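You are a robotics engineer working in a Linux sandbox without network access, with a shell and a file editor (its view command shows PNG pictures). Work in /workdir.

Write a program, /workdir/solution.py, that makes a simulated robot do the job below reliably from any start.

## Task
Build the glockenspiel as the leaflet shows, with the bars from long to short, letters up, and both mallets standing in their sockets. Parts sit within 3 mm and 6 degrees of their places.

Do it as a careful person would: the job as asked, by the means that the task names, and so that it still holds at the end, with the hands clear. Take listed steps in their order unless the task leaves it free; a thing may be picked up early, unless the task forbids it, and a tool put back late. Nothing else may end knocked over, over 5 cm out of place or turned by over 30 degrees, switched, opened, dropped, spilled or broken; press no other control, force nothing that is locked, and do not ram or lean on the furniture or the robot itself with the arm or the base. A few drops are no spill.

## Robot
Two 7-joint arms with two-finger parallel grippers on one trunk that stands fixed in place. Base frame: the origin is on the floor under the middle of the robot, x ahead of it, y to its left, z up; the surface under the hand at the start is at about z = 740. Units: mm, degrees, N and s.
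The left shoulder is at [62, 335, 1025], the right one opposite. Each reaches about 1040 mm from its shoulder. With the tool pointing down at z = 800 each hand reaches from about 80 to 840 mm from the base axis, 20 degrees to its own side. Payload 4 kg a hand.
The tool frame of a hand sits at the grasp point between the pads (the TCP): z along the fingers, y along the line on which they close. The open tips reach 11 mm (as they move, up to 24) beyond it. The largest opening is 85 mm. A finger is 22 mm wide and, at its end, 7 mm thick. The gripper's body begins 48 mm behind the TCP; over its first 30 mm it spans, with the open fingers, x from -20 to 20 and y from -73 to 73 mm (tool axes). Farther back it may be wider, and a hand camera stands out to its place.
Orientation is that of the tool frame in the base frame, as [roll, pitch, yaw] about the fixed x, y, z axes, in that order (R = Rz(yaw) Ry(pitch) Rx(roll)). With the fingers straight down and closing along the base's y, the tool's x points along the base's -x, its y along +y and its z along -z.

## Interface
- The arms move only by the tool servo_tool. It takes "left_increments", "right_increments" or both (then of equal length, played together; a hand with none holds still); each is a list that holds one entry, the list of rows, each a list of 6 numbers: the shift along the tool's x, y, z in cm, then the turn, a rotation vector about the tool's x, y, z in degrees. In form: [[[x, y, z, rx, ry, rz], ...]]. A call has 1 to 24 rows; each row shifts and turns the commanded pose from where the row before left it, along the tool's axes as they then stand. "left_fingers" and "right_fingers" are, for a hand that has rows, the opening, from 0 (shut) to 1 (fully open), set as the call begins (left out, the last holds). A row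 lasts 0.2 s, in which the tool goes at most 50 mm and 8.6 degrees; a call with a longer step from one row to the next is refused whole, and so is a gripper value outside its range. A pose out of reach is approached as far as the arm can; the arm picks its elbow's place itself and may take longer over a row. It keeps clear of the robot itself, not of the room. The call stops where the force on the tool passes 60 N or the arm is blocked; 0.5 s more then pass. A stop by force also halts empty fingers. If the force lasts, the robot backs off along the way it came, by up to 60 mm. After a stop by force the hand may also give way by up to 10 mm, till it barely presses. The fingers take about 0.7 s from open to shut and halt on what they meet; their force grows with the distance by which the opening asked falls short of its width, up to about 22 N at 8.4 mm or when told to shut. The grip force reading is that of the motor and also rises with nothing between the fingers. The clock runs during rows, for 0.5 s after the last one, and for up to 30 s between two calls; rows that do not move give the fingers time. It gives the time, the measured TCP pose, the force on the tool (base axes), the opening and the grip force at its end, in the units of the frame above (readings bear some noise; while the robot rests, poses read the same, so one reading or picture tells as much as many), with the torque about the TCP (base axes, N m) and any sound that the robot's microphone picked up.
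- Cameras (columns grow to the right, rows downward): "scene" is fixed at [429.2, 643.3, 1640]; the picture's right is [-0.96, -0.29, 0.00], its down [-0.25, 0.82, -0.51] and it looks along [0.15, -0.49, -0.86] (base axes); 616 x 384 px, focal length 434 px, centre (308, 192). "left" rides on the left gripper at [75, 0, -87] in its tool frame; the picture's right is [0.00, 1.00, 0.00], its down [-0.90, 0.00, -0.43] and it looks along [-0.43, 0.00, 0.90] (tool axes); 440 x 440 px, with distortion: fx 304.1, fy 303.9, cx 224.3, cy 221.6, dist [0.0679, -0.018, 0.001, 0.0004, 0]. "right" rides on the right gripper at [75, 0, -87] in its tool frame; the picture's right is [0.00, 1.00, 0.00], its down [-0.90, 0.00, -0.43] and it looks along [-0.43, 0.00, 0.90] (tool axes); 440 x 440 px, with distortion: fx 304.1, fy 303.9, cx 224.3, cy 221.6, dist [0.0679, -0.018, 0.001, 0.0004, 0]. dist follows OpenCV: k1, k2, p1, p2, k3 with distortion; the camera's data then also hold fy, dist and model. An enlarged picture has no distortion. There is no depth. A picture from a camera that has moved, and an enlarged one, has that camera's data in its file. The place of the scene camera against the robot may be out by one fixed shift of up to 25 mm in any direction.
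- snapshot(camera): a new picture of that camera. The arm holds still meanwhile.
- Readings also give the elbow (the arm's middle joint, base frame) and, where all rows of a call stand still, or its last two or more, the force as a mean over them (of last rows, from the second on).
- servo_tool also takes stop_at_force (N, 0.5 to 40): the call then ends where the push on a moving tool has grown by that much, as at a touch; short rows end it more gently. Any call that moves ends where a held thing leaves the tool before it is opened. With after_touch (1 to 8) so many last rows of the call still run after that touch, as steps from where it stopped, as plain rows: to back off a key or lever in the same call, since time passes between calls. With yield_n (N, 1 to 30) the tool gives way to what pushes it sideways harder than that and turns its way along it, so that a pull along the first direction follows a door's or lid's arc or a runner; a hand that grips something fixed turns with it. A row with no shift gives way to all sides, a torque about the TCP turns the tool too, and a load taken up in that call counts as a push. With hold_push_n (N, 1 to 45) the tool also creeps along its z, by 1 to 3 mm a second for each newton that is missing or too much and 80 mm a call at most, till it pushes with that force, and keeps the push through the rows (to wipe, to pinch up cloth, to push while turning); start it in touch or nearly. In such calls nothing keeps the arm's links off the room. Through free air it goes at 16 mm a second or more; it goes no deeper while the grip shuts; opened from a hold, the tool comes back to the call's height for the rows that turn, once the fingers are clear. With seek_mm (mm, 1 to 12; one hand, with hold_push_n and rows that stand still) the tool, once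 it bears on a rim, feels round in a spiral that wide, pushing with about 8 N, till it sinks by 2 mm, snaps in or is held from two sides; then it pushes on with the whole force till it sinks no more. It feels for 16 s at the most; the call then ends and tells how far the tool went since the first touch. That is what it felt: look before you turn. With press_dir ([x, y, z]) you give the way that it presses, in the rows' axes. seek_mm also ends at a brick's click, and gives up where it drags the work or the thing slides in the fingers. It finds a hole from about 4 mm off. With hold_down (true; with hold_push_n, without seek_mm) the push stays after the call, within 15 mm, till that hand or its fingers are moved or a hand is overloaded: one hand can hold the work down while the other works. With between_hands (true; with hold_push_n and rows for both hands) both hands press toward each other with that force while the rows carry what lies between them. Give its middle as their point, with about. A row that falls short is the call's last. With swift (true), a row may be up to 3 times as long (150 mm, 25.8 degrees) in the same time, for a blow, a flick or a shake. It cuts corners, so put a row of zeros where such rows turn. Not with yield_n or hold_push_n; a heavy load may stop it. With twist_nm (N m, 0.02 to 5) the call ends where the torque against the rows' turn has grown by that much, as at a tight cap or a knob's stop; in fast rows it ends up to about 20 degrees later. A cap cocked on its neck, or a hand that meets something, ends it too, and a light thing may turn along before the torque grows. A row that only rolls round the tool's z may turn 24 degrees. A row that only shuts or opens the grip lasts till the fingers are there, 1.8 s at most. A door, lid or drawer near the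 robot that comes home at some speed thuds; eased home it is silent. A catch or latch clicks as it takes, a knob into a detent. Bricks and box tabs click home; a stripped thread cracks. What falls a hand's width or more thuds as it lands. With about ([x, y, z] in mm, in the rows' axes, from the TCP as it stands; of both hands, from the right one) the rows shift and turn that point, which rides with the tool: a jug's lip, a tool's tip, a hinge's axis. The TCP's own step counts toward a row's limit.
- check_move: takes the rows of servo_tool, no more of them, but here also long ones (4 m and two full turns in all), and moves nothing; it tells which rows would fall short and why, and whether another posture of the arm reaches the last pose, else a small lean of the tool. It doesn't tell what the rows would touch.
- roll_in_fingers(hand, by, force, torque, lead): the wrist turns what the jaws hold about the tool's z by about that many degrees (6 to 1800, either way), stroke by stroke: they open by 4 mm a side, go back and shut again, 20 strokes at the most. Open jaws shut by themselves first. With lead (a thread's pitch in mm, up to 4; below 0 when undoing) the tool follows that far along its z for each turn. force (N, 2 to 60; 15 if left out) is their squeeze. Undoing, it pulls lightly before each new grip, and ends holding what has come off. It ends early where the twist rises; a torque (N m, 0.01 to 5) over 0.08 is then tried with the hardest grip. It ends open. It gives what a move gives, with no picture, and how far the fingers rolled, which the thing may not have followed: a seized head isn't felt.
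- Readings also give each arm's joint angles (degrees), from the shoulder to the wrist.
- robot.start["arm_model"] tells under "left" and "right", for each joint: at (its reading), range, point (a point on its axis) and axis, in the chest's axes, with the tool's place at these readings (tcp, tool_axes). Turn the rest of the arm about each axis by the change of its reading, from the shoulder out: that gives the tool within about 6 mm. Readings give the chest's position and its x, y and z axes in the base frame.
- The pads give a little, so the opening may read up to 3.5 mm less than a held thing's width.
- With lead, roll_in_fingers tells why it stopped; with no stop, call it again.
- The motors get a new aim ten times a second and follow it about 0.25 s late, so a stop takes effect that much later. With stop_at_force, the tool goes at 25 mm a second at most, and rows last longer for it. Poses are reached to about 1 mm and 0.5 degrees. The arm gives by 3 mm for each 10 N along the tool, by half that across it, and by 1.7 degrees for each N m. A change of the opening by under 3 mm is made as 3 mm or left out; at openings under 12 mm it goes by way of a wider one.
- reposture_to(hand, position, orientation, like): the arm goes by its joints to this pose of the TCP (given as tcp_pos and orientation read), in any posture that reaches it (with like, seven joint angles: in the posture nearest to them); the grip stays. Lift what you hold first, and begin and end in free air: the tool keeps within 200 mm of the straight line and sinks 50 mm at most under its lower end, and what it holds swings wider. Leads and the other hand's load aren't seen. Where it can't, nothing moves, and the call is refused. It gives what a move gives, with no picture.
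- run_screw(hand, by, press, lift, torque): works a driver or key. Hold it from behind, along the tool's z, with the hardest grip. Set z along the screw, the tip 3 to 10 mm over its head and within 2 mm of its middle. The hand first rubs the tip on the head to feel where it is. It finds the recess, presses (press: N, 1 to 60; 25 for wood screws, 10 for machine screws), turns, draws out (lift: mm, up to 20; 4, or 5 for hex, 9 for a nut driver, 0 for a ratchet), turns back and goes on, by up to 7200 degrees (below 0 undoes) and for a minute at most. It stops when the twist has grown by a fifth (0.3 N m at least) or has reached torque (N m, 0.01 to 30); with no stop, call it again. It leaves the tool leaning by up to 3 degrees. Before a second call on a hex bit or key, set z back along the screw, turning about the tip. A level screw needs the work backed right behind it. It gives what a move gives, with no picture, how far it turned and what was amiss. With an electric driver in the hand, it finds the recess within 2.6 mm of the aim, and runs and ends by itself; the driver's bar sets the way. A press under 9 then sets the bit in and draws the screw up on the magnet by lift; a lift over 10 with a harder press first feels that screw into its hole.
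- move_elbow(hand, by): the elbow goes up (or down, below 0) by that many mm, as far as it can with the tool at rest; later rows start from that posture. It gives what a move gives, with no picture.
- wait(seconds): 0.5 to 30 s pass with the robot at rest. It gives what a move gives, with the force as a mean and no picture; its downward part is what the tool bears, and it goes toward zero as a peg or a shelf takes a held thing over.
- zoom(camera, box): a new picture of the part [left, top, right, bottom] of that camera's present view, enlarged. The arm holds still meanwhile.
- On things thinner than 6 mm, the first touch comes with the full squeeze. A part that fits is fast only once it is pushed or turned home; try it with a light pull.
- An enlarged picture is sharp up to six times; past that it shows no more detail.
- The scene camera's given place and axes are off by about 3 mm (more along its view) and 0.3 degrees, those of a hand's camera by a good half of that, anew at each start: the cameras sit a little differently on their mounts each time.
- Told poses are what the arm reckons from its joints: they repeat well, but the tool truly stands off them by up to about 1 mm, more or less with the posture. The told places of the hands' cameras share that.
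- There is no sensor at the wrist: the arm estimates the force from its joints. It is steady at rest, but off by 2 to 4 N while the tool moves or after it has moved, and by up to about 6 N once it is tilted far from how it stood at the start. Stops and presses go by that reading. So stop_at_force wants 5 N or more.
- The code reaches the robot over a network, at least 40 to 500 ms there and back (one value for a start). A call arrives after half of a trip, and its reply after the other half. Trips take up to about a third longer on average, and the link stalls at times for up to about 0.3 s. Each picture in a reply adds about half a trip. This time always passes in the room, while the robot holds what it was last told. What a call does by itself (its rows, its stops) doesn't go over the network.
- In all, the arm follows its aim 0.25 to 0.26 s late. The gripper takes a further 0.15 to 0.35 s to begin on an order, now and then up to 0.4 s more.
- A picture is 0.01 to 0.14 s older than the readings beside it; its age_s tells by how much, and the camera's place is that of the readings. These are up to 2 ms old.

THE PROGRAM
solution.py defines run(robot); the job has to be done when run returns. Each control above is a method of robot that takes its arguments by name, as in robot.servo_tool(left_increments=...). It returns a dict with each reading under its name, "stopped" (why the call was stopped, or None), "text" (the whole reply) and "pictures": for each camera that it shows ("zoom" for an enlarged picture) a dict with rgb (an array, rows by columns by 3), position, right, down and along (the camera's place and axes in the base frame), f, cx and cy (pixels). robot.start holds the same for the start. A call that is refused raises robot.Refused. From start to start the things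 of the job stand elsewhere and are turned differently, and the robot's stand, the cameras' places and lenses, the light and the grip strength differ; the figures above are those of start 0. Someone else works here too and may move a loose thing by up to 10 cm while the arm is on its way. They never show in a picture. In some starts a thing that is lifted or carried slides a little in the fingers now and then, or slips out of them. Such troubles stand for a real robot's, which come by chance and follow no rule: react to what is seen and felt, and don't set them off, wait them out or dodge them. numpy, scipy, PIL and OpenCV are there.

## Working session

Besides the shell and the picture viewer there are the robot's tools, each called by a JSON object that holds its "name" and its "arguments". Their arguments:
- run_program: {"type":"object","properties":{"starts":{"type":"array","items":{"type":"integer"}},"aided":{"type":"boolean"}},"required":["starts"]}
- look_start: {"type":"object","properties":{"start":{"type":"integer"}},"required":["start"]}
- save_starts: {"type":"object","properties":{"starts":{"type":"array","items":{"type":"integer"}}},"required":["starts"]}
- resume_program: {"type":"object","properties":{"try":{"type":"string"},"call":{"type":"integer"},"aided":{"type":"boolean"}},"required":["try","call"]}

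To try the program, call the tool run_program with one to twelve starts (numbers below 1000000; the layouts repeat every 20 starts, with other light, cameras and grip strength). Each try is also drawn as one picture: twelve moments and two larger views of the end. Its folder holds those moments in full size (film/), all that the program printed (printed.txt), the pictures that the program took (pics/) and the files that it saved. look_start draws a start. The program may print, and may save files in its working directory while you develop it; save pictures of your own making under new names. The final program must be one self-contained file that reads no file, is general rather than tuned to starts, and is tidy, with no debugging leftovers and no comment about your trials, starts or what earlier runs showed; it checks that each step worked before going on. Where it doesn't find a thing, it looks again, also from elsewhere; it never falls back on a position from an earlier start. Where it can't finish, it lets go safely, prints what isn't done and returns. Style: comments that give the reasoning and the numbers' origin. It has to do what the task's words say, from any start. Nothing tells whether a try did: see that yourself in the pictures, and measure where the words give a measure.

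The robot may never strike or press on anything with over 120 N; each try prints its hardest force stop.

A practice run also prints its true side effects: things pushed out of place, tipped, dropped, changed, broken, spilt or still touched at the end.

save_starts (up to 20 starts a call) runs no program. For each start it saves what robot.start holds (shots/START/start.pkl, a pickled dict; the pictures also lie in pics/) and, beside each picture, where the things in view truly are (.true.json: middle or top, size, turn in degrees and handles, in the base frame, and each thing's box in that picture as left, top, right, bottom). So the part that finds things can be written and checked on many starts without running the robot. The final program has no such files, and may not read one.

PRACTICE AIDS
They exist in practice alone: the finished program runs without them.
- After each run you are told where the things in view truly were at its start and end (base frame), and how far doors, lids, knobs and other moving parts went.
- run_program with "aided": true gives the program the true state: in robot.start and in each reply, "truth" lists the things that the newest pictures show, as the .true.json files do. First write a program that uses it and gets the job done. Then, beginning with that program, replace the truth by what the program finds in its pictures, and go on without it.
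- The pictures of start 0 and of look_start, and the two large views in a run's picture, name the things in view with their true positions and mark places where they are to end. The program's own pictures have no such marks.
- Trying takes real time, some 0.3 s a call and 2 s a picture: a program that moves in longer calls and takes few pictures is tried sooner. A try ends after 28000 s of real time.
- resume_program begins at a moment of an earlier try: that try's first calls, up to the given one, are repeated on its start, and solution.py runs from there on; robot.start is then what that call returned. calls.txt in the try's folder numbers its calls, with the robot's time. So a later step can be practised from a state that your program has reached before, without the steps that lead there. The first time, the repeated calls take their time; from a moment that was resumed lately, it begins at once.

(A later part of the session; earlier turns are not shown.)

```bash
cd /workdir && cat src/2_vision.py
```

```text
# ---------------------------------------------------------------- seeing

def finger_reach(opening):
    """How far the finger tips stand beyond the TCP; they swing back on an arc as they open."""
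    return float(np.interp(opening, [0, 20, 30, 43, 60, 85], [24.2, 24.0, 23.4, 22.2, 19.2, 11.0]))


def gripper_solids(tool, opening):
    """Pads, finger backs, links and palm, a little enlarged, for what they hide from the camera."""
    tip, gap = finger_reach(opening), opening / 2
    solids = [box((-21, 21), (-75, 75), (-78, -47), tool)]
    for s in (1, -1):
        solids += [box((-11.5, 11.5), (s * (gap + .3), s * (gap + 8)), (tip - 38, tip + .5), tool),
                   box((-9, 9), (s * (gap + 3), s * (gap + 18)), (tip - 50, tip - 6), tool),
                   box((-16, 16), (s * (gap / 2 + 3), s * (gap + 48)), (-48, tip - 42), tool)]
    return solids


class Picture:
    """A hand camera's picture as a plain pinhole view, with the colour cast taken out."""

    def __init__(self, shot, white, blockers):
        self.f, self.centre = shot['f'], np.array([shot['cx'], shot['cy']], float)
        rgb = np.asarray(shot['rgb'])
        if shot.get('dist') is not None:
            lens = np.array([[self.f, 0, shot['cx']], [0, shot.get('fy', self.f), shot['cy']], [0, 0, 1]])
            ideal = lens.copy()
            ideal[1, 1] = self.f
            maps = cv2.initUndistortRectifyMap(lens, np.array(shot['dist']), None, ideal, rgb.shape[1::-1], cv2.CV_32F)
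            rgb = cv2.remap(rgb, *maps, cv2.INTER_CUBIC)
        self.rgb = (rgb / (255 * white)).astype(np.float32)
        self.size = np.array(rgb.shape[1::-1])
        self.eye = np.array(shot['position'], float)
        self.axes = np.array([shot['right'], shot['down'], shot['along']], float)
        self.blockers = blockers
        self.stale = []         # places that this picture shows a part at, which has since gone
        self.hsv = cv2.cvtColor(cv2.GaussianBlur(self.rgb, (0, 0), .7), cv2.COLOR_RGB2HSV)

    def project(self, points):
        local = (points - self.eye) @ self.axes.T
        return self.centre + self.f * local[..., :2] / np.maximum(local[..., 2:], 1)

    def sample(self, image, points):
        """The image's values at a 2-D array of points in space."""
        return cv2.remap(image, self.project(points).astype(np.float32), None, cv2.INTER_LINEAR)

    def slid(self, at, height):
        """The pose at another height on the same line of sight."""
        return pose(*(height - at[2, 3]) * (self.eye - at[:3, 3]) / (self.eye[2] - at[2, 3])) @ at

    def likeness(self, colour):
        """For each pixel, from 0 to 1, how well it has this colour."""
        hue, spread, *ranges = COLOURS[colour]
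        like = np.clip(2 - np.abs(wrap(self.hsv[..., 0] - hue)) / spread * 1.5, 0, 1)
        for channel, (low, high) in zip((1, 2), ranges):
            value = self.hsv[..., channel]
            like *= np.clip(np.minimum(value - low, high - value) / .08 + .5, 0, 1)
        return like.astype(np.float32)

    def shows(self, points, solids=()):
        """Which points lie inside the picture with none of the solids in the line of sight."""
        uv = self.project(points)
        clear = ((uv > 8) & (uv < self.size - 9)).all(1)
        start = points + 2 * unit(self.eye - points)    # off the surface that the point itself lies on
        for middle, half in [*self.blockers, *solids]:
            back = np.linalg.inv(middle)
            a = apply(back, start)
            ray = apply(back, self.eye) - a + 1e-9
            near, far = np.sort([(-half - a) / ray, (half - a) / ray], axis=0)
            clear &= np.maximum(near.max(1), 0) > np.minimum(far.min(1), 1)
        return clear

    def edges(self, shape, at, solids):
        """Visible outline points: in the shape's axes, in the picture, their outward normals, their mixes."""
        outline = shape.outline_at(at, self.eye)
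        outline = outline[self.shows(outline[:, :3], [*solids, *shape.solids_at(at)])]
        points = outline[:, :3]
        uv = self.project(points)
        normal = unit(self.project(points + .1 * outline[:, 3:6]) - uv)[:, ::-1] * (1, -1)
        normal *= np.sign(((self.project(points + .1 * outline[:, 6:9]) - uv) * normal).sum(1))[:, None]
        return apply(np.linalg.inv(at), points), uv, normal, outline[:, 9:]


def contrast(fall, mix):
    """Strength of an edge from the fall of red, green and blue across it."""
    return np.where(mix.any(-1), (fall * mix).sum(-1), .7 * np.linalg.norm(fall, axis=-1))


def search(picture, shape, count):
    """Rough poses (x, y, yaw): where the shape's colours fill its footprint and stop around it."""
    cell = 2.5
    xs, ys = np.arange(120, 950, cell), np.arange(-680, 680, cell)      # all that the arms can reach
    layers = []
    for colour, boxes in shape.patches:
        z = TABLE + shape.rests[0] + np.mean([middle[2, 3] for middle, _ in boxes])
        grid = np.stack([*np.meshgrid(xs, ys), np.full((len(ys), len(xs)), z)], -1)
        layers.append(picture.sample(cv2.GaussianBlur(picture.likeness(colour), (0, 0), .8), grid))
    corners = np.array([(1, 1, 0), (1, -1, 0), (-1, -1, 0), (-1, 1, 0)])
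    prints = [np.array([apply(middle, corners * half)[:, :2] for middle, half in boxes]) / cell
              for _, boxes in shape.patches]
    reach = int(max(np.linalg.norm(p, axis=2).max() for p in prints)) + 8
    best, best_turn = np.zeros_like(layers[0]), np.zeros_like(layers[0])
    for turn in shape.turns:
        score = 0
        for layer, quads in zip(layers, prints):
            inside = np.zeros((2 * reach + 1,) * 2, np.uint8)
            for quad in quads @ pose(yaw=turn)[:2, :2].T + reach:
                cv2.fillConvexPoly(inside, np.int32(np.round(quad * 16)), 1, shift=4)
            around = cv2.dilate(inside, np.ones((9, 9), np.uint8)) - cv2.dilate(inside, np.ones((3, 3), np.uint8))
            score = score + cv2.filter2D(layer, -1, np.float32(inside / inside.sum() - around / around.sum()),
                                         borderType=cv2.BORDER_CONSTANT) / len(layers)
        best_turn[score > best] = turn
        best = np.maximum(best, score)
    found = []
    while len(found) < count and best.max() > .2:       # a fifth of a clean match is worth a closer look
        row, column = np.unravel_index(best.argmax(), best.shape)
        found.append(pose(xs[column], ys[row], TABLE + shape.rests[0], best_turn[row, column]))
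        for quad in prints[0] @ found[-1][:2, :2].T + (column, row):    # the next one has to lie elsewhere
            cv2.fillConvexPoly(best, np.int32(quad), 0)
            cv2.polylines(best, [np.int32(quad)], True, 0, 7)
    if isinstance(shape, FallenRail):       # its shadow is as dark as its pins
        found += [at @ pose(yaw=180) for at in found]
    return found


def stepped(at, steps, points):
    """Where a shape's points come to lie for each of many steps (rows of six numbers) from a pose."""
    turns = at[:3, :3] @ Rotation.from_rotvec(steps[:, 3:], degrees=True).as_matrix()
    return points @ turns.transpose(0, 2, 1) + apply(at, steps[:, :3])[:, None]


def edge_scores(picture, shape, at, steps, solids=()):
    """For each step from the pose, from 0 to 1, how much contrast there is on the outline."""
    points, _, normal, mix = picture.edges(shape, at, solids)
    if len(points) < 10:
        return np.zeros(len(steps))
    keep = slice(None, None, len(points) // 200 + 1)
    uv = picture.project(stepped(at, steps, points[keep])).astype(np.float32)
    soft = cv2.GaussianBlur(picture.rgb, (0, 0), 1.3)
    inner, outer = (cv2.remap(soft, uv + np.float32(s * normal[keep]), None, cv2.INTER_LINEAR, borderMode=cv2.BORDER_REPLICATE)
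                    for s in (-1.5, 1.5))
    return np.tanh(np.maximum(contrast(inner - outer, mix[keep]), 0) / .08).mean(1)     # no strong edge outvotes the rest


def colour_scores(picture, shape, at, steps):
    """For each step from the pose, how well the shape's colours reach up to its rim and stop there."""
    along, ends = np.linspace(-1, 1, 12), np.linspace(-.7, .7, 4)
    kinds = [np.array([(x, y, 1) for x in along for y in (-1, 1)]), np.array([(x, y, 1) for x in (-1, 1) for y in ends])]
    score = np.zeros(len(steps))
    for colour, boxes in shape.patches:
        layer = cv2.GaussianBlur(picture.likeness(colour), (0, 0), 1.5)
        for rim in kinds:       # sides and ends count alike
            inner, outer = (np.vstack([apply(middle, rim * (half + (grow, grow, 0))) for middle, half in boxes]) for grow in (-2, 3))
            seen = picture.shows(apply(at, outer))
            if seen.any():
                score += (picture.sample(layer, stepped(at, steps, inner[seen]))
                          - picture.sample(layer, stepped(at, steps, outer[seen]))).mean(1)
    return score / (2 * len(shape.patches))


def align(picture, shape, at, ranges, solids=()):
    """Tries a grid of poses within +- ranges (six numbers); gives the one with most contrast on the outline."""
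    points, uv, _, _ = picture.edges(shape, at, solids)
    if len(points) < 10:
        return at
    axes = []
    for k, span in enumerate(ranges):       # steps that move the outline by about two pixels
        speed = np.percentile(np.linalg.norm(picture.project(apply(at @ nudge(np.eye(6)[k]), points)) - uv, axis=1), 80)
        axes.append(np.linspace(-span, span, 2 * min(int(np.ceil(span * speed / 2)), 14) + 1))
    steps = np.stack(np.meshgrid(*axes), -1).reshape(-1, 6)
    return at @ nudge(steps[edge_scores(picture, shape, at, steps, solids).argmax()])


def fit(picture, shape, at, doubts, solids=()):
    """Pulls the outline onto the nearest edges.  doubts: how far off each of the six numbers may be.
    Gives the pose and its quality: the share of the visible outline that then lies on an edge.  The long
    sides alone would also match a part that is shifted or longer, so ends and holes are counted apart."""
    start, prior = at, 1 / np.maximum(doubts, 1e-3) ** 2
    soft = cv2.GaussianBlur(picture.rgb, (0, 0), .6)
    for window in (4, 3, 2.5, 2.5, 2.5):    # pixels searched to each side
        points, uv, normal, mix = picture.edges(shape, at, solids)
        if len(points) < 25:
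            return start, 0.0
        ticks = np.arange(-window - 1, window + 1.01, .25)
        profile = cv2.remap(soft, np.float32(uv[:, None] + normal[:, None] * ticks[:, None]), None, cv2.INTER_CUBIC)
        strength, ticks = contrast(profile[:, :-8] - profile[:, 8:], mix[:, None]), ticks[4:-4]
        peak = strength.argmax(1)
        found = (strength.max(1) > .025) & (peak > 0) & (peak < len(ticks) - 1)     # stands out from the grain
        before, top, after = (strength[np.arange(len(peak)), np.clip(peak + k, 0, len(ticks) - 1)] for k in (-1, 0, 1))
        gaps = ticks[peak] + .125 * (after - before) / np.maximum(2 * top - before - after, 1e-6)
        slopes = np.transpose([((picture.project(apply(at @ nudge(step), points)) - uv) * normal).sum(1) / .01
                               for step in np.eye(6) * .01])
        step = np.zeros(6)
        for _ in range(8):      # stray edges lose their weight; neighbours err together, so each counts as 1 pixel
            weights = found / (1 + ((gaps - slopes @ step) / (window / 5)) ** 2)
            step = np.linalg.solve(slopes.T * weights @ slopes + np.diag(prior),
                                   slopes.T * weights @ gaps - prior * offset(start, at))
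        at = at @ nudge(step)
    play = .5 * np.hypot(slopes[:, 0], slopes[:, 1])        # half a millimetre, in pixels
    good = found & (np.abs(gaps - slopes @ step) < .5 + play)
    crosswise = np.abs(slopes[:, 0]) > np.abs(slopes[:, 1])
    return at, float(min(good[kind].sum() / max(kind.sum(), 8) for kind in (crosswise, ~crosswise)))


def refine(picture, shape, at, ranges, doubts, solids=()):
    """Grid search, then fit.  A row of pins also matches one pin farther on, so that is tried too."""
    shifts = (0, PITCH, -PITCH) if shape.pinned else (0,)
    return max((fit(picture, shape, align(picture, shape, at @ pose(x), ranges, solids), doubts, solids) for x in shifts),
               key=lambda found: found[1] + edge_scores(picture, shape, found[0], np.zeros((1, 6)), solids)[0])


def filled(picture, shape, at, solids=()):
    """The share of the shape's visible top that has its main colour, in its worst third."""
    colour, boxes = shape.patches[0]
    spots = np.stack(np.meshgrid(np.linspace(-.9, .9, 15), (-.5, .5), 1, indexing='ij'), -1).reshape(-1, 3)
    points = np.vstack([apply(at @ middle, spots * half) for middle, half in boxes])
    points = points[picture.shows(points, solids)]
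    if len(points) < 6:
        return 0.0
    like = picture.sample(picture.likeness(colour), points[None])[0]
    return float(min(third.mean() for third in np.array_split(like, 3)))


def letter_side(picture, bar, at):
    """+1 or -1: whether the top of the bar's letter points along x or against it.  0: no letter shows."""
    up, left = np.meshgrid(np.arange(9, -9, -.25), np.arange(8, -8, -.25), indexing='ij')
    patch = picture.sample(picture.rgb, apply(at, np.stack([up, left, np.full_like(up, BAR_THICK)], -1)))
    # White strokes show best in the channel that the bar lacks.  Whatever is wider than 6 mm is glare.
    ink = cv2.morphologyEx(cv2.GaussianBlur(patch.min(2), (0, 0), 1), cv2.MORPH_TOPHAT, np.ones((25, 25)))
    drawn = cv2.putText(np.zeros((80, 80), np.uint8), bar.letter, (15, 60), cv2.FONT_HERSHEY_SIMPLEX, 2, 255, 9)
    x, y, width, height = cv2.boundingRect(drawn)
    letter = cv2.resize(np.float32(drawn[y:y + height, x:x + width]), (round(47.5 * width / height), 44))     # 11 mm high
    letter = cv2.GaussianBlur(np.pad(letter, 6), (0, 0), 2)
    upright, turned = (cv2.matchTemplate(ink, view, cv2.TM_CCOEFF_NORMED).max() for view in (letter, letter[::-1, ::-1].copy()))
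    return 0 if max(upright, turned) < .55 else 1 if upright >= turned else -1


def rating(picture, shape, at, quality):
    """A match's quality, lowered for wrong colours and for what is hidden: that may be something else."""
    in_view = picture.shows(shape.outline_at(at, picture.eye)[:, :3]).mean()
    return quality * (1 + in_view) / 2 * min(filled(picture, shape, at) / .5, 1)


def locate(picture, shape, count=3):
    """The poses at which this picture shows the shape lying flat, as (rating, pose)."""
    found = []
    for rough in search(picture, shape, count):
        tries = []
        for rest in shape.rests:
            ranges = (20, 20, 0, 0, 0, 6) if isinstance(shape, Frame) else (14, 6, 0, 0, 0, 3)  # tall walls blur a footprint
            tries.append(refine(picture, shape, picture.slid(rough, TABLE + rest), ranges, (5, 5, 3, 0, 0, 3)))
            if tries[-1][1] > .85:
                break
        # One view hardly tells the height, so the ribs get the benefit of the doubt.
        at, quality = max(tries, key=lambda t: t[1] + .15 * (t is tries[0]))
        found.append((rating(picture, shape, at, quality), at))
    return [(score, at) for score, at in found if score > .6]


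def hunt(pictures, shape, count=4):
    """The poses at which two pictures agree on the shape, at any height and slope, as (rating, pose).
    Random poses are drawn along the first picture's line of sight, then again and again round the best ones."""
    found, random = [], np.random.default_rng(0)
    for rough in search(pictures[0], shape, count):
        sight = offset(rough, pictures[0].slid(rough, rough[2, 3] + 1))
        swing = np.degrees(2 / np.ptp(shape.ends[:, 0]))        # what moves an end by a millimetre
        steps = (random.normal(size=(4000, 6)) * (12, 2, 0, 0 if isinstance(shape, Mallet) else 6, 12 * swing, 4 * swing)
                 + np.outer(random.uniform(0, 70, 4000) - shape.rests[0], sight))       # up to the tops of the pins
        at = rough
        for _ in range(12):
            scores = [colour_scores(picture, shape, at, steps) + edge_scores(picture, shape, at, steps) for picture in pictures]
            score = np.mean(scores, 0) + np.min(scores, 0)      # a match in one picture alone is worth little
            # Flat is likelier than aslant, and nothing lies in the table or floats over the pins.
            origin, up = stepped(at, steps, np.array([(0, 0, 0), (0, 0, 1)])).transpose(1, 0, 2)
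            score -= .3 * np.linalg.norm((up - origin)[:, :2], axis=1)
            ends = stepped(at, steps, shape.ends)[..., 2].min(1) - TABLE
            score -= np.abs(ends - np.clip(ends, -4, 65)) / 10
            best = steps[np.argsort(-score)[:60]]
            start, at = at, at @ nudge(best[0])
            best = np.array([offset(at, start @ nudge(step)) for step in best])
            steps = random.multivariate_normal(np.zeros(6), best.T @ best / len(best), 1000)
            steps[0] = 0
        scores = [rating(picture, shape, *fit(picture, shape, at, (1, 1, 1, 1, 1, 1))) for picture in pictures]
        found.append((np.mean(scores) * (min(scores) > .3), at if aslant(at) else levelled(at, flat=True)))
    return found


def white_point(rgb):
    """The camera's colour cast, from the white table that fills the brighter part of a wide view."""
    pixels = np.asarray(rgb, float).reshape(-1, 3)
    level = pixels.min(1)
    white = np.median(pixels[(level >= np.percentile(level, 75)) & (level <= np.percentile(level, 95))], axis=0)
    return white / white.mean()
```

```bash
cd /workdir && cat src/3_arm.py
```

```text
# ---------------------------------------------------------------- moving

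class Setback(Exception):
    """A step did not work; the part is looked for and tried again."""


class FellShort(Setback):
    """An arm did not get to a pose."""


class Missing(Setback):
    """The whole table has been searched in vain."""


class Arm:
    CAMERA = np.array([75, 0, -87])     # in the tool's axes, from the robot's description
    # Balls (x, y, z, radius) in the tool's axes that stand for knuckles, body, camera and wrist.
    BULK = np.array([(0, 35, -45, 24), (0, -35, -45, 24), (0, 0, -90, 42), (80, 0, -95, 30),
                     (50, 0, -190, 40), (0, 0, -200, 50), (0, 0, -310, 55)])

    def __init__(self, robot, side):
        self.robot, self.side = robot, side
        model = robot.start['arm_model'][side]
        self.sense = np.sign(model['axis'][6][2])       # the arms are mirror images; the hands point down
        self.read(robot.start)
        self.aim = self.tool            # the commanded pose, from which the rows of each call go on
        joints = np.array([*model['point'], model['tcp']])
        self.shoulder = robot.start['chest position'] + joints[1] @ robot.start['chest axes']
        self.upper, self.fore, self.hand = np.linalg.norm(np.diff(joints[[1, 3, 5, 7]], axis=0), axis=1)
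        self.white = white_point(robot.start['pictures'][side]['rgb'])
        self.mount = np.zeros(3)        # how far the camera is known to sit off its told place, in tool axes
        self.load = None                # (part, its pose in the tool's axes) while one is held

    def read(self, reply):
        roll, pitch, yaw = reply[f'{self.side}_orientation']
        self.tool = pose(*reply[f'{self.side}_tcp_pos'], yaw, pitch, roll)
        self.opening = reply[f'{self.side}_width']
        joints = reply[f'{self.side}_joint angles']
        self.bent_back = min(joints[1], joints[5]) < 0      # shoulder or wrist: their neighbours soon run out of turn
        self.last_joint = self.sense * joints[6]

    def picture(self, shot):
        shot = dict(shot, position=shot['position'] + self.tool[:3, :3] @ self.mount)
        return Picture(shot, self.white, gripper_solids(self.tool, self.opening))

    def look(self, around=None):
        """A picture from this hand; or only the 80 pixels around a given one, enlarged."""
        if around is None:
            reply = self.robot.snapshot(camera=self.side)
        else:
            u, v = (int(c) for c in np.clip(around, 40, 399))
            reply = self.robot.zoom(camera=self.side, box=[u - 40, v - 40, u + 40, v + 40])
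        if f'{self.side}_tcp_pos' in reply:
            self.read(reply)
        return self.picture(reply['pictures'][self.side if around is None else 'zoom'])

    def lower_camera(self, picture, error):
        """This picture, just taken, shows things too high by `error`.  Corrects it and all later ones."""
        self.mount += self.tool[:3, :3].T @ (0, 0, -error)
        picture.eye -= (0, 0, error)

    def wrist(self, tool):
        return apply(tool, (0, 0, -self.hand)) - self.shoulder

    def bearing(self, tool):
        x, y, _ = self.wrist(tool)
        return np.degrees(np.arctan2(y, x))

    def twist(self, tool, near=0.0):
        """About what the last joint reads at this pose: the hand's heading against the arm's."""
        return near + wrap(heading(tool) - self.bearing(tool) - near)

    def strain(self, tool):
        """How awkward a pose is with the elbow up: 0 is easy, infinite is out of reach."""
        wrist = self.wrist(tool)
        span = np.linalg.norm(wrist)
        spare = self.upper + self.fore - span
        if spare < 14 or span < 255:        # the elbow bends from 2 to 145 degrees; this leaves a margin
            return np.inf
        out = wrist / span
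        along = (self.upper ** 2 - self.fore ** 2 + span ** 2) / (2 * span)
        elbow = along * out + np.sqrt(self.upper ** 2 - along ** 2) * unit((0, 0, 1) - out[2] * out)
        forearm = unit(wrist - elbow)
        bend = np.degrees(np.arccos(forearm @ tool[:3, 2]))
        roll = np.degrees(np.arccos(np.clip(unit(np.cross(forearm, tool[:3, 2])) @ unit(np.cross((0, 0, 1), out)), -1, 1)))
        if bend > 110 or roll > 115:        # the wrist bends up to 117; more roll means passing its dead centre
            return np.inf
        # Near these limits the arm follows less exactly, or has to swing its elbow aside.
        return (max(0, 45 - spare) / 10 + max(0, 310 - span) / 30 + max(0, 30 - bend) / 10 + max(0, roll - 70) / 20
                + max(0, abs(self.twist(tool)) - 135) / 15 + max(0, 60 - elbow[:2] @ unit(out[:2])) / 30)

    def way(self, a, b, stride, wound):
        """Evenly spaced poses from a to b, turning the way round that keeps the last joint in range."""
        wound = self.twist(a, wound)
        target = self.twist(b, wound)
        if abs(target) > max(190, abs(wound) + 5):      # the joint ends at 175, and the elbow's swing adds some 20
            target = wrap(target)
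        swing = target - wound + wrap(self.bearing(b) - self.bearing(a))
        rest = offset(pose(yaw=swing) @ a, b)[3:]
        count = int(max(np.linalg.norm(b[:3, 3] - a[:3, 3]) / stride, (abs(swing) + np.linalg.norm(rest)) / 8)) + 1
        poses = []
        for t in np.arange(1, count + 1) / count:
            poses.append(pose(yaw=swing * t) @ a @ nudge(np.r_[0, 0, 0, rest * t]))
            poses[-1][:3, 3] = a[:3, 3] + t * (b[:3, 3] - a[:3, 3])
        return poses, target

    def servo(self, poses, opening=None, **options):
        """One call through these poses.  Gives why it stopped, or None."""
        rows = [(offset(a, b) / (10, 10, 10, 1, 1, 1)).tolist() for a, b in zip([self.aim, *poses], poses)]
        options[f'{self.side}_increments'] = [rows]
        if opening is not None:
            options[f'{self.side}_fingers'] = float(np.clip(opening / 85, 0, 1))
        try:
            reply = self.robot.servo_tool(**options)
        except self.robot.Refused as refusal:
            raise Setback(f'the {self.side} arm refused a move: {refusal}')
        self.read(reply)
        aim, lag = poses[-1], offset(poses[-1], self.tool)
        give = 10 if 'stop_at_force' in options else 4      # an arm that presses on something lags without failing
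        if reply['stopped'] or np.linalg.norm(lag[:3]) > give or np.linalg.norm(lag[3:]) > 2:
            # The robot takes its command back to where the tool got to on the way.
            nearest = min([self.aim, *poses], key=lambda p: np.linalg.norm(offset(p, self.tool) * (1, 1, 1, 5, 5, 5)))
            aim = nearest if np.linalg.norm(offset(nearest, self.tool)[3:]) < .6 else self.tool
            aim = aim.copy()
            aim[:3, 3] = self.tool[:3, 3]
        self.aim = aim
        return reply['stopped']

    def move(self, *goals, opening=None):
        """Through free air, by way of each goal."""
        poses, wound = [self.aim], self.last_joint
        for goal in goals:
            more, wound = self.way(poses[-1], goal, 32 if self.load else 45, wound)
            poses += more
        calls = -(-(len(poses) - 1) // 24)
        for rows in np.array_split(np.array(poses[1:]), calls):
            stopped = self.servo(list(rows), opening)
            self.check_load()
            miss = offset(self.aim, rows[-1])
            if not stopped and 0.01 < np.linalg.norm(miss * (1, 1, 1, 3, 3, 3)) < 20:     # a small miss can be made up
                stopped = self.servo([rows[-1]])
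            if stopped or not np.allclose(self.aim, rows[-1]):
                raise FellShort(f'the {self.side} arm fell short of a pose: {stopped or "out of reach"}')
        # After a stop the true command is known only to a millimetre; over many moves the readings tell it.
        self.aim = self.aim @ nudge(.2 * offset(self.aim, self.tool))

    def reposture(self, goal):
        """By the joints to this pose, into the plain posture with the elbow up."""
        like = [self.sense * self.bearing(goal), 10, 0, 100, 0, 70, self.sense * self.twist(goal)]
        angles = Rotation.from_matrix(goal[:3, :3]).as_euler('xyz', degrees=True)
        try:
            self.read(self.robot.reposture_to(hand=self.side, position=goal[:3, 3].tolist(), orientation=angles.tolist(),
                                              like=[float(angle) for angle in like]))
        except self.robot.Refused:
            return
        self.aim = self.tool

    def follow(self, poses, force=7):
        """Slowly through these poses.  Tells whether something was touched first."""
        for first in range(0, len(poses), 24):
            if self.servo(poses[first:first + 24], stop_at_force=force):
                return True
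        return False

    def feel(self, goal, stride, force=7):
        return self.follow(self.way(self.aim, goal, stride, self.last_joint)[0], force)

    def creep(self, goal, points):
        """Comes down the last 4 mm to the goal in short steps and steers out the joints' sticking (up to
        1 mm), so that the given points of the load stand true.  Gives the correction, in base axes."""
        wanted, trim = apply(goal, points), np.eye(4)
        middle, arms = pose(*wanted.mean(0)), (wanted - wanted.mean(0))[:, :2]
        for height in (4, 2, 0, 0, 0):
            if self.follow([trim @ raised(goal, height)]):
                self.check_load()
                raise Setback('something is in the way')
            errors = (wanted - apply(self.tool, points))[:, :2]
            if height == 0 and np.linalg.norm(errors, axis=1).max() < .55:      # the joints slip in steps of twice that
                break
            turn = np.degrees((arms[:, 0] * errors[:, 1] - arms[:, 1] * errors[:, 0]).sum() / ((arms ** 2).sum() + 1))
            trim = middle @ pose(*.5 * errors.mean(0), 0, yaw=.5 * turn) @ np.linalg.inv(middle) @ trim
        return trim

    def grip(self, opening):
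        self.servo([self.aim], opening)

    def check_load(self):
        if self.load and self.opening < self.load[0].width / 2:
            part, self.load = self.load[0], None
            raise Setback(f'the {part.name} slipped out of the fingers')
```

```bash
cd /workdir && sed -n 1,340p src/4_build.py
```

```text
# ---------------------------------------------------------------- building

TRAVEL = TABLE + 115        # TCP height at which finger tips and loads clear the tallest pins by 30 mm
# A hand keeps this far ahead of the trunk's axis, and goes no farther than this to its own side,
# where furniture may stand, or to the other, where the other hand is parked.
TRUNK, ROOM, ACROSS = 160.0, 640.0, 340.0
DOWN = pose(roll=180)       # a tool that points down on a part, with its camera towards the part's x


def grasp(flip, lean, depth, along=0.0):
    """A tool pose in a part's axes.  The hand leans towards its camera by `lean`, and the lowest corner of
    its 22 mm wide finger tips lies `depth` under the part's origin."""
    sine = np.sin(np.radians(lean))
    return pose(yaw=flip) @ pose(along - 10 * sine, 0, 11 * abs(sine) - depth, pitch=lean) @ pose(z=finger_reach(15)) @ DOWN


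def lifted(tool, height):
    return raised(tool, max(0, height - tool[2, 3]))


def forward(tool, distance):
    """The tool, shifted level towards its camera's side."""
    return pose(*distance * pose(yaw=heading(tool))[:3, 0]) @ tool


def threading(part, entry, attempt):
    """A part's poses from 2.5 mm over `entry`, where it meets its pins or socket, to 4.5 mm under that.
    The chamfers catch about 1.2 mm; circling on the way down widens that.  A rail's far end would be off
    by as much for the wrist's play alone, so its ends go on one after the other: the second is lowered
    while it swings to and fro about the first."""
    radius = .8 if attempt or isinstance(part, Rail) else 0
    steps = np.linspace(0, 1, 19 if radius else 7)
    way = [pose(*radius * np.sin(np.pi * t) * pose(yaw=1080 * t)[:2, 0], 2.5 - 7 * t) @ entry for t in steps]
    if not isinstance(part, Rail):
        return way

    def swung(at, pitch, yaw=0.0):
        return at @ pose(*part.holes[0], yaw, pitch) @ pose(*-part.holes[0])

    # 1.3 degrees hold the second end 6.4 mm higher; 0.35 degrees swing it by 1.7 mm.
    return ([swung(at, 1.3) for at in way]
            + [swung(way[-1], 1.3 - 1.4 * t, .35 * np.sin(6 * np.pi * t)) for t in np.arange(1, 25) / 24])


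class Builder:
    def __init__(self, robot):
        self.arms = [Arm(robot, side) for side in ('left', 'right')]
        self.frame, self.frame_at = Frame(), None
        self.sights = [arm.picture(robot.start['pictures'][arm.side]) for arm in self.arms]     # wide views, newest first
        self.back = 0.0         # the farthest x at which a part was seen; the leaflet stands behind that
        self.active = None      # the arm at work; the other one is parked
        self.last_seen = None   # where the part at hand was last known to be
        self.home = None        # the place on the ribs where it lay at first
        self.rest = None        # its pose, if it is known to lie well: flat, free and at a known height
        self.standing = []      # the seats at which a mallet has been let go

    # ------------------------------------------------------------ getting about

    def crowding(self, arm, tool):
        """Cost of coming near what is round the work.  The leaflet leans back by 25 degrees and is 280 mm tall."""
        balls, radii = apply(tool, Arm.BULK[:, :3]), Arm.BULK[:, 3]
        ahead, outwards, heights = balls[:, 0], balls[:, 1] * np.sign(arm.shoulder[1]), balls[:, 2] - TABLE
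        into_leaflet = (ahead + radii - self.back - .45 * heights)[heights - radii < 280].max(initial=0)
        clear = ((heights - radii > MAT + RIBS) & (ahead - radii > TRUNK)
                 & (outwards + radii < ROOM) & (outwards - radii > -ACROSS)).all()
        return into_leaflet / 10 if clear and into_leaflet < 30 else np.inf

    def cost(self, arm, *tools):
        return sum(arm.strain(tool) + self.crowding(arm, tool) for tool in tools)

    def safe_height(self, arm):
        """TCP height at which finger tips and load clear the pins.  A mallet's tip hangs 85 mm lower."""
        return TRAVEL + 85 * (arm.load is not None and isinstance(arm.load[0], Mallet))

    def overhead(self, arm, tool):
        """The tool, lifted to clear the standing mallets too; upright if the wrist cannot lean so far up there."""
        high = lifted(tool, self.safe_height(arm) + 125)
        return high if np.isfinite(arm.strain(high)) else pose(*high[:3, 3], yaw=heading(high)) @ DOWN

    def near_mallets(self, arm, tool):
        """Whether the hand or its load would come within 25 mm of a standing mallet's axis."""
        balls = [*Arm.BULK, (0, 0, 0, 25 + arm.opening / 3)]
        if arm.load:
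            balls += [(*apply(arm.load[1], point), HEAD_RADIUS) for point in np.linspace(Mallet.tip, Mallet.head, 8)]
        balls = np.array(balls)
        for seat in self.standing:
            x, y, z = (apply(tool, balls[:, :3]) - apply(self.frame_at @ seat, Mallet.head)).T
            if (np.linalg.norm([x, y, np.maximum(z, 0)], axis=0) < balls[:, 3] + 25).any():
                return True
        return False

    def travel(self, arm, goal, opening=None):
        """Straight up, across and straight down.  No higher than needed, in case the load should slip."""
        route = [lifted(tool, self.safe_height(arm)) for tool in (arm.aim, goal)]
        if any(self.near_mallets(arm, tool) for tool in arm.way(*route, 15, arm.last_joint)[0]):
            route[1:1] = [self.overhead(arm, tool) for tool in route]
        arm.move(*route, goal, opening=opening)

    def park(self, arm):
        """High up before its own shoulder.  An arm that does not get there smoothly takes a new posture."""
        rest = pose(470, np.sign(arm.shoulder[1]) * 460, TABLE + 260) @ DOWN
        try:
            if arm.bent_back:
                arm.move(self.overhead(arm, arm.aim))
            else:
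                self.travel(arm, pose(*rest[:3, 3], yaw=arm.bearing(rest) + np.clip(arm.last_joint, -60, 60)) @ DOWN)
            if not arm.bent_back:
                return
        except Setback as setback:
            print(setback)
        arm.reposture(rest)

    def use(self, arm):
        """Only one arm works at a time."""
        if self.active not in (None, arm):
            self.park(self.active)
        self.active = arm
        if arm.bent_back and not arm.load:
            self.park(arm)

    # ------------------------------------------------------------ finding things

    def survey(self, x, y, turn=0, count=1, arms=None):
        """New wide views with (x, y) in the part of the picture that the fingers leave free.
        A second one is taken 100 mm to the side of the first, to give depth."""
        options = []
        for arm in arms or [arm for arm in self.arms if arm.load] or self.arms:
            for yaw, lean, side in product(range(0, 360, 30), (0, -15, -25), (100, -100)):
                tool = pose(x, y, TABLE + 20, yaw, lean) @ DOWN @ pose(*(-380 * unit((-.2, 0, 1)) - Arm.CAMERA))
                tools = [tool, tool @ pose(y=side)][:count]
                cost = self.cost(arm, *tools) + abs(abs(wrap(yaw)) - turn) / 30 - lean / 25 + (arm is not self.active)
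                options.append((cost, arm, tools))
        cost, arm, tools = min(options, key=lambda option: option[0])
        if np.isinf(cost):
            return []
        self.use(arm)
        pictures = []
        for tool in tools:
            try:
                self.travel(arm, tool, opening=None if arm.load else 85)
            except FellShort:       # the view from where the hand got to is of use as well
                pass
            pictures.append(arm.look())
        self.sights.insert(0, pictures[0])
        return pictures

    def spot(self, groups, shapes, near=None):
        """The best match in these single pictures or pairs, as (shape, pose).  What has been taken away since, or
        put on the frame, is left out; from a wrong height or one pin farther on it would still match."""
        best = 0, None
        for pictures in groups:
            picture = pictures[0]
            for shape in shapes:
                taken = picture.stale + [self.frame_at @ seat for part, seat in self.frame.fitted if part.name == shape.name]
                for score, at in locate(picture, shape) if len(pictures) == 1 else hunt(pictures, shape):
                    apart = [np.abs(offset(other, picture.slid(at, other[2, 3]))) for other in taken]
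                    if score < .55 or any(x < 30 and y < 9 for x, y, *_ in apart):
                        continue
                    # Of two things alike, the upright one comes first; but after a mishap, the one that it befell.
                    fallen = isinstance(shape, FallenRail)
                    score += -.4 * fallen if near is None else .3 * fallen - min(np.linalg.norm((at - near)[:2, 3]) / 400, .5)
                    if score > best[0]:
                        turned = isinstance(shape, Bar) and letter_side(picture, shape, at) < 0
                        best = score, (shape, at @ pose(yaw=180 * turned))
            if best[0] > .8:
                break
        return best[1]

    def find(self, shapes, near=None):
        """Goes through the wide views at hand, then takes new ones: round the place where the thing
        was last known to be, and all over the table, from two sides."""
        places = [(x, y) for y in (-300, 0, 330) for x in (480, 640, 330)]
        if near is None:
            if found := self.spot([[picture] for picture in self.sights], shapes):
                return found
            places.sort(key=lambda place: np.hypot(place[0] - 560, place[1] / 4))
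            views = []
        else:
            places.sort(key=lambda place: np.linalg.norm(place - near[:2, 3]))
            views = [(*near[:2, 3], turn) for turn in (0, 90)]
        for view in views + [(*place, turn) for turn in (0, 90) for place in places]:
            pictures = self.survey(*view, count=1 if shapes[0] is self.frame else 2)    # a part may have fallen on something
            if found := pictures and self.spot([pictures], shapes, near):
                return found
        raise Missing(f'the {shapes[0].name} is not to be seen')

    def find_frame(self):
        _, self.frame_at = self.find([self.frame], self.frame_at)
        self.note_extent(self.frame, self.frame_at)

    def gauge(self, arm):
        """The frame surely stands on the table.  As far as it seems not to, the camera sits off its told place."""
        for picture in self.survey(*self.frame_at[:2, 3], arms=[arm]):
            if self.see_frame(picture, [], doubt=6):
                too_high = self.frame_at[2, 3] - TABLE
                arm.lower_camera(picture, too_high)
                self.frame_at = raised(self.frame_at, -too_high)

    def note_extent(self, shape, at):
        for middle, half in shape.solids_at(at):
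            self.back = max(self.back, middle[0, 3] + np.abs(middle[0, :3]) @ half)

    def see_load(self, arm, picture):
        """Measures how the part sits in the fingers.  It may have slid or swivelled between the pads."""
        part, held = arm.load
        # A mallet's slope hardly shows from this side, so the one at which it was taken counts for more.
        doubts = (3, .5, 2, 0, .15, .1) if isinstance(part, Mallet) else (3, 2, 2, .1, 2, 1)
        at, quality = fit(picture, part, align(picture, part, arm.tool @ held, (6, doubts[1] * 1.5, 3, 0, 0, 0)), doubts)
        if quality < .75:
            wider = fit(picture, part, align(picture, part, arm.tool @ held, (12, 0, 6, 0, 14, 0)), (4, 2, 3, .1, 4, 1))
            if wider[1] > quality + .15:
                at, quality = wider
        if quality < .5:
            raise Setback(f'the {part.name} is not to be made out in the fingers')
        arm.load = part, np.linalg.inv(arm.tool) @ at
        return at

    def see_frame(self, picture, solids, doubt=2):
        """Measures the frame in this picture.  Tells whether it still stands about where it stood.
        doubt: how far off the table it may seem to stand; with none, it keeps the height last seen."""
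        start = raised(self.frame_at, TABLE - self.frame_at[2, 3]) if doubt else self.frame_at
        solids = [(middle, half + 1.5) for middle, half in solids]      # edges right beside a part are blurred by it
        at, quality = refine(picture, self.frame, start, (8, 8, 0, 0, 0, 1.5), (3, 3, doubt, 0, 0, 1), solids)
        if quality > .6:
            self.frame_at = at
        return quality > .6

    # ------------------------------------------------------------ choosing a grasp

    def grasps(self, part, along=0.0):
        """The grasps that suit a part, each with a cost: a leaning hand reaches farther but holds less well."""
        if isinstance(part, FallenRail):    # round the middle pin, 2 mm clear of the felt, and down to a touch
            return [(grasp(90, lean, 3, 8 + 2 + 11 + lean / 6), abs(lean - 10) / 10) for lean in (20, 10, 0)]
        return [(grasp(flip, lean, part.depth, along * (flip % 180 == 0)), abs(lean) / (6 if isinstance(part, Rail) else 10) + (lean > 0))
                for flip in part.flips for lean in (0, -10, -20, -28, -35, 10, 20)]

    def seating_grasps(self, part):
        if isinstance(part, Mallet):        # leaning towards the head, the hand still slopes down once it is upright
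            return [(grasp(0, lean, part.depth), abs(lean - 25) / 10) for lean in (25, 15, 5)]
        return self.grasps(part)

    def placing(self, arm, part, seat, hold):
        """The easiest of the turns with which a part, held like this, goes onto its seat, as (cost, turn)."""
        if isinstance(part, Mallet):
            turns = [(0, pose(roll=angle)) for angle in range(0, 360, 15)]
        elif isinstance(part, Rail):
            turns = [(0, pose(yaw=angle)) for angle in (0, 180)]
        else:       # each degree of roll gains 5 mm of reach; at 7 the holes still have half their play
            turns = [(abs(angle) / 2, pose(roll=angle)) for angle in (0, 4, -4, 7, -7)]
        options = [(np.inf, None)]
        for cost, turn in turns:
            tool = self.frame_at @ seat @ turn @ hold
            # A mallet that already stands has to be ahead of the fingers or beside them.
            if all((self.frame_at @ other - tool)[:2, 3] @ unit(tool[:2, 2]) > 5 for other in self.standing if other is not seat):
                options.append((cost + self.cost(arm, tool, self.outlook(part, tool)), turn))
        return min(options, key=lambda option: option[0])

    def hover(self, part, tool):
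        """Where the hand, on its way to a grasp, sees the whole part."""
        if isinstance(part, Bar):
            return raised(tool, 65)
        if isinstance(part, Rail):
            return forward(raised(tool, 150), 30)
        upright = pose(*tool[:3, 3], yaw=heading(tool)) @ DOWN      # leaning towards its camera, it would look past it
        return forward(raised(upright, 100), 5) if isinstance(part, Mallet) else forward(raised(upright, 170), -40)

    def outlook(self, part, tool):
        """Where the hand, on its way to a seat, sees it past the fingers and the load."""
        if isinstance(part, Mallet):
            return forward(raised(tool, 70), -90) @ pose(y=30, pitch=-20)
        if isinstance(part, Rail):      # over the trough, with one end of the frame in view
            towards_middle = -(np.linalg.inv(self.frame_at) @ tool)[1, 3] * self.frame_at[:3, 1]
            return pose(*towards_middle) @ forward(raised(tool, 110), 50)
        return forward(raised(tool, 38), -30)

    def laying(self, arm, hold, places):
        """The easiest of these places to lay a part down at, as (cost, place).  The first ones are preferred."""
        options = [(self.cost(arm, place @ hold) + rank / 10, place) for rank, place in enumerate(places)]
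        return min(options, key=lambda option: option[0], default=(np.inf, None))

    def plan(self, part, at, grasps, then):
        """The arm and the grasp that take the part from `at` most easily, or None if there are none.
        then(arm, grasp) is the cost of what follows."""
        best, choice = np.inf, None
        for arm, (hold, cost) in product(self.arms, grasps):
            cost += self.cost(arm, at @ hold, self.hover(part, at @ hold)) + .5 * (arm is not self.active)
            if cost < best and (cost := cost + then(arm, hold)) < best:
                best, choice = cost, (arm, hold)
        return choice

    # ------------------------------------------------------------ taking a part

    def inspect(self, arm, part, at, hold):
        """Looks from just above whether the part still lies there.  Gives its exact pose, and the picture."""
        self.use(arm)
        for sight in self.sights:
            sight.stale.append(at)
        self.travel(arm, self.hover(part, levelled(at) @ hold), opening=part.width + (9 if isinstance(part, FallenRail) else 14))
        picture = arm.look()
        lies_well = self.rest is not None
        tilt = 0 if lies_well else 4
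        seen, quality = refine(picture, part, at, (9, 9, 0, 0, 0, 3), (4, 4, 4, tilt, tilt, 2))
        if quality < (.7 if lies_well else .55):    # what lies among other things has a less clean outline
            raise Setback(f'the {part.name} no longer lies where it was seen')
        too_high = seen[2, 3] - at[2, 3]
        if lies_well and isinstance(part, Mallet):      # too slim to show its distance well
            seen, _ = fit(picture, part, raised(seen, -too_high), (4, 4, 0, 0, 0, 2))
        elif lies_well and abs(too_high) < 3.5:         # half a rib's height; less is the camera's error
            arm.lower_camera(picture, too_high)
            seen = raised(seen, -too_high)
        return seen, picture

    def seize(self, arm, part, at, hold):
        """Comes in square to the part, by feel, and shuts the fingers on it."""
        start, slow, goal = (at @ pose(z=height) @ hold for height in (32, 10, 0))
        arm.move(start)
        if arm.feel(slow, 4) or arm.feel(goal, 1.5):
            if (arm.tool - goal)[:3, 3] @ at[:3, 2] > 9:
                raise Setback(f'something is in the way of the fingers at the {part.name}')
            arm.move(pose(*1.5 * at[:3, 2]) @ arm.aim)      # the tips go out by a millimetre as they shut
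        arm.grip(0)
        if abs(arm.opening - part.width) > 1.5:             # a pin is 2.2 mm thinner than a mallet
            raise Setback(f'the fingers missed the {part.name}')
        # The flat pads have centred and squared the part.
        off = offset(np.eye(4), np.linalg.inv(arm.tool) @ goal)
        arm.load = part, nudge(off * (1, 0, 1, 0, 1, 0)) @ np.linalg.inv(hold)

    def pick(self, arm, part, at, hold):
        self.seize(arm, part, levelled(at), hold)
        arm.move(raised(arm.aim, 45))

    def check_hold(self, arm):
        """Measures a part that has just been lifted.  What the camera sees off centre is its own error."""
        self.see_load(arm, arm.look())
        part, held = arm.load
        if not isinstance(part, Mallet):
            arm.mount[1] -= held[1, 3]
            arm.load = part, pose(y=-held[1, 3]) @ held

    def release(self, arm):
```

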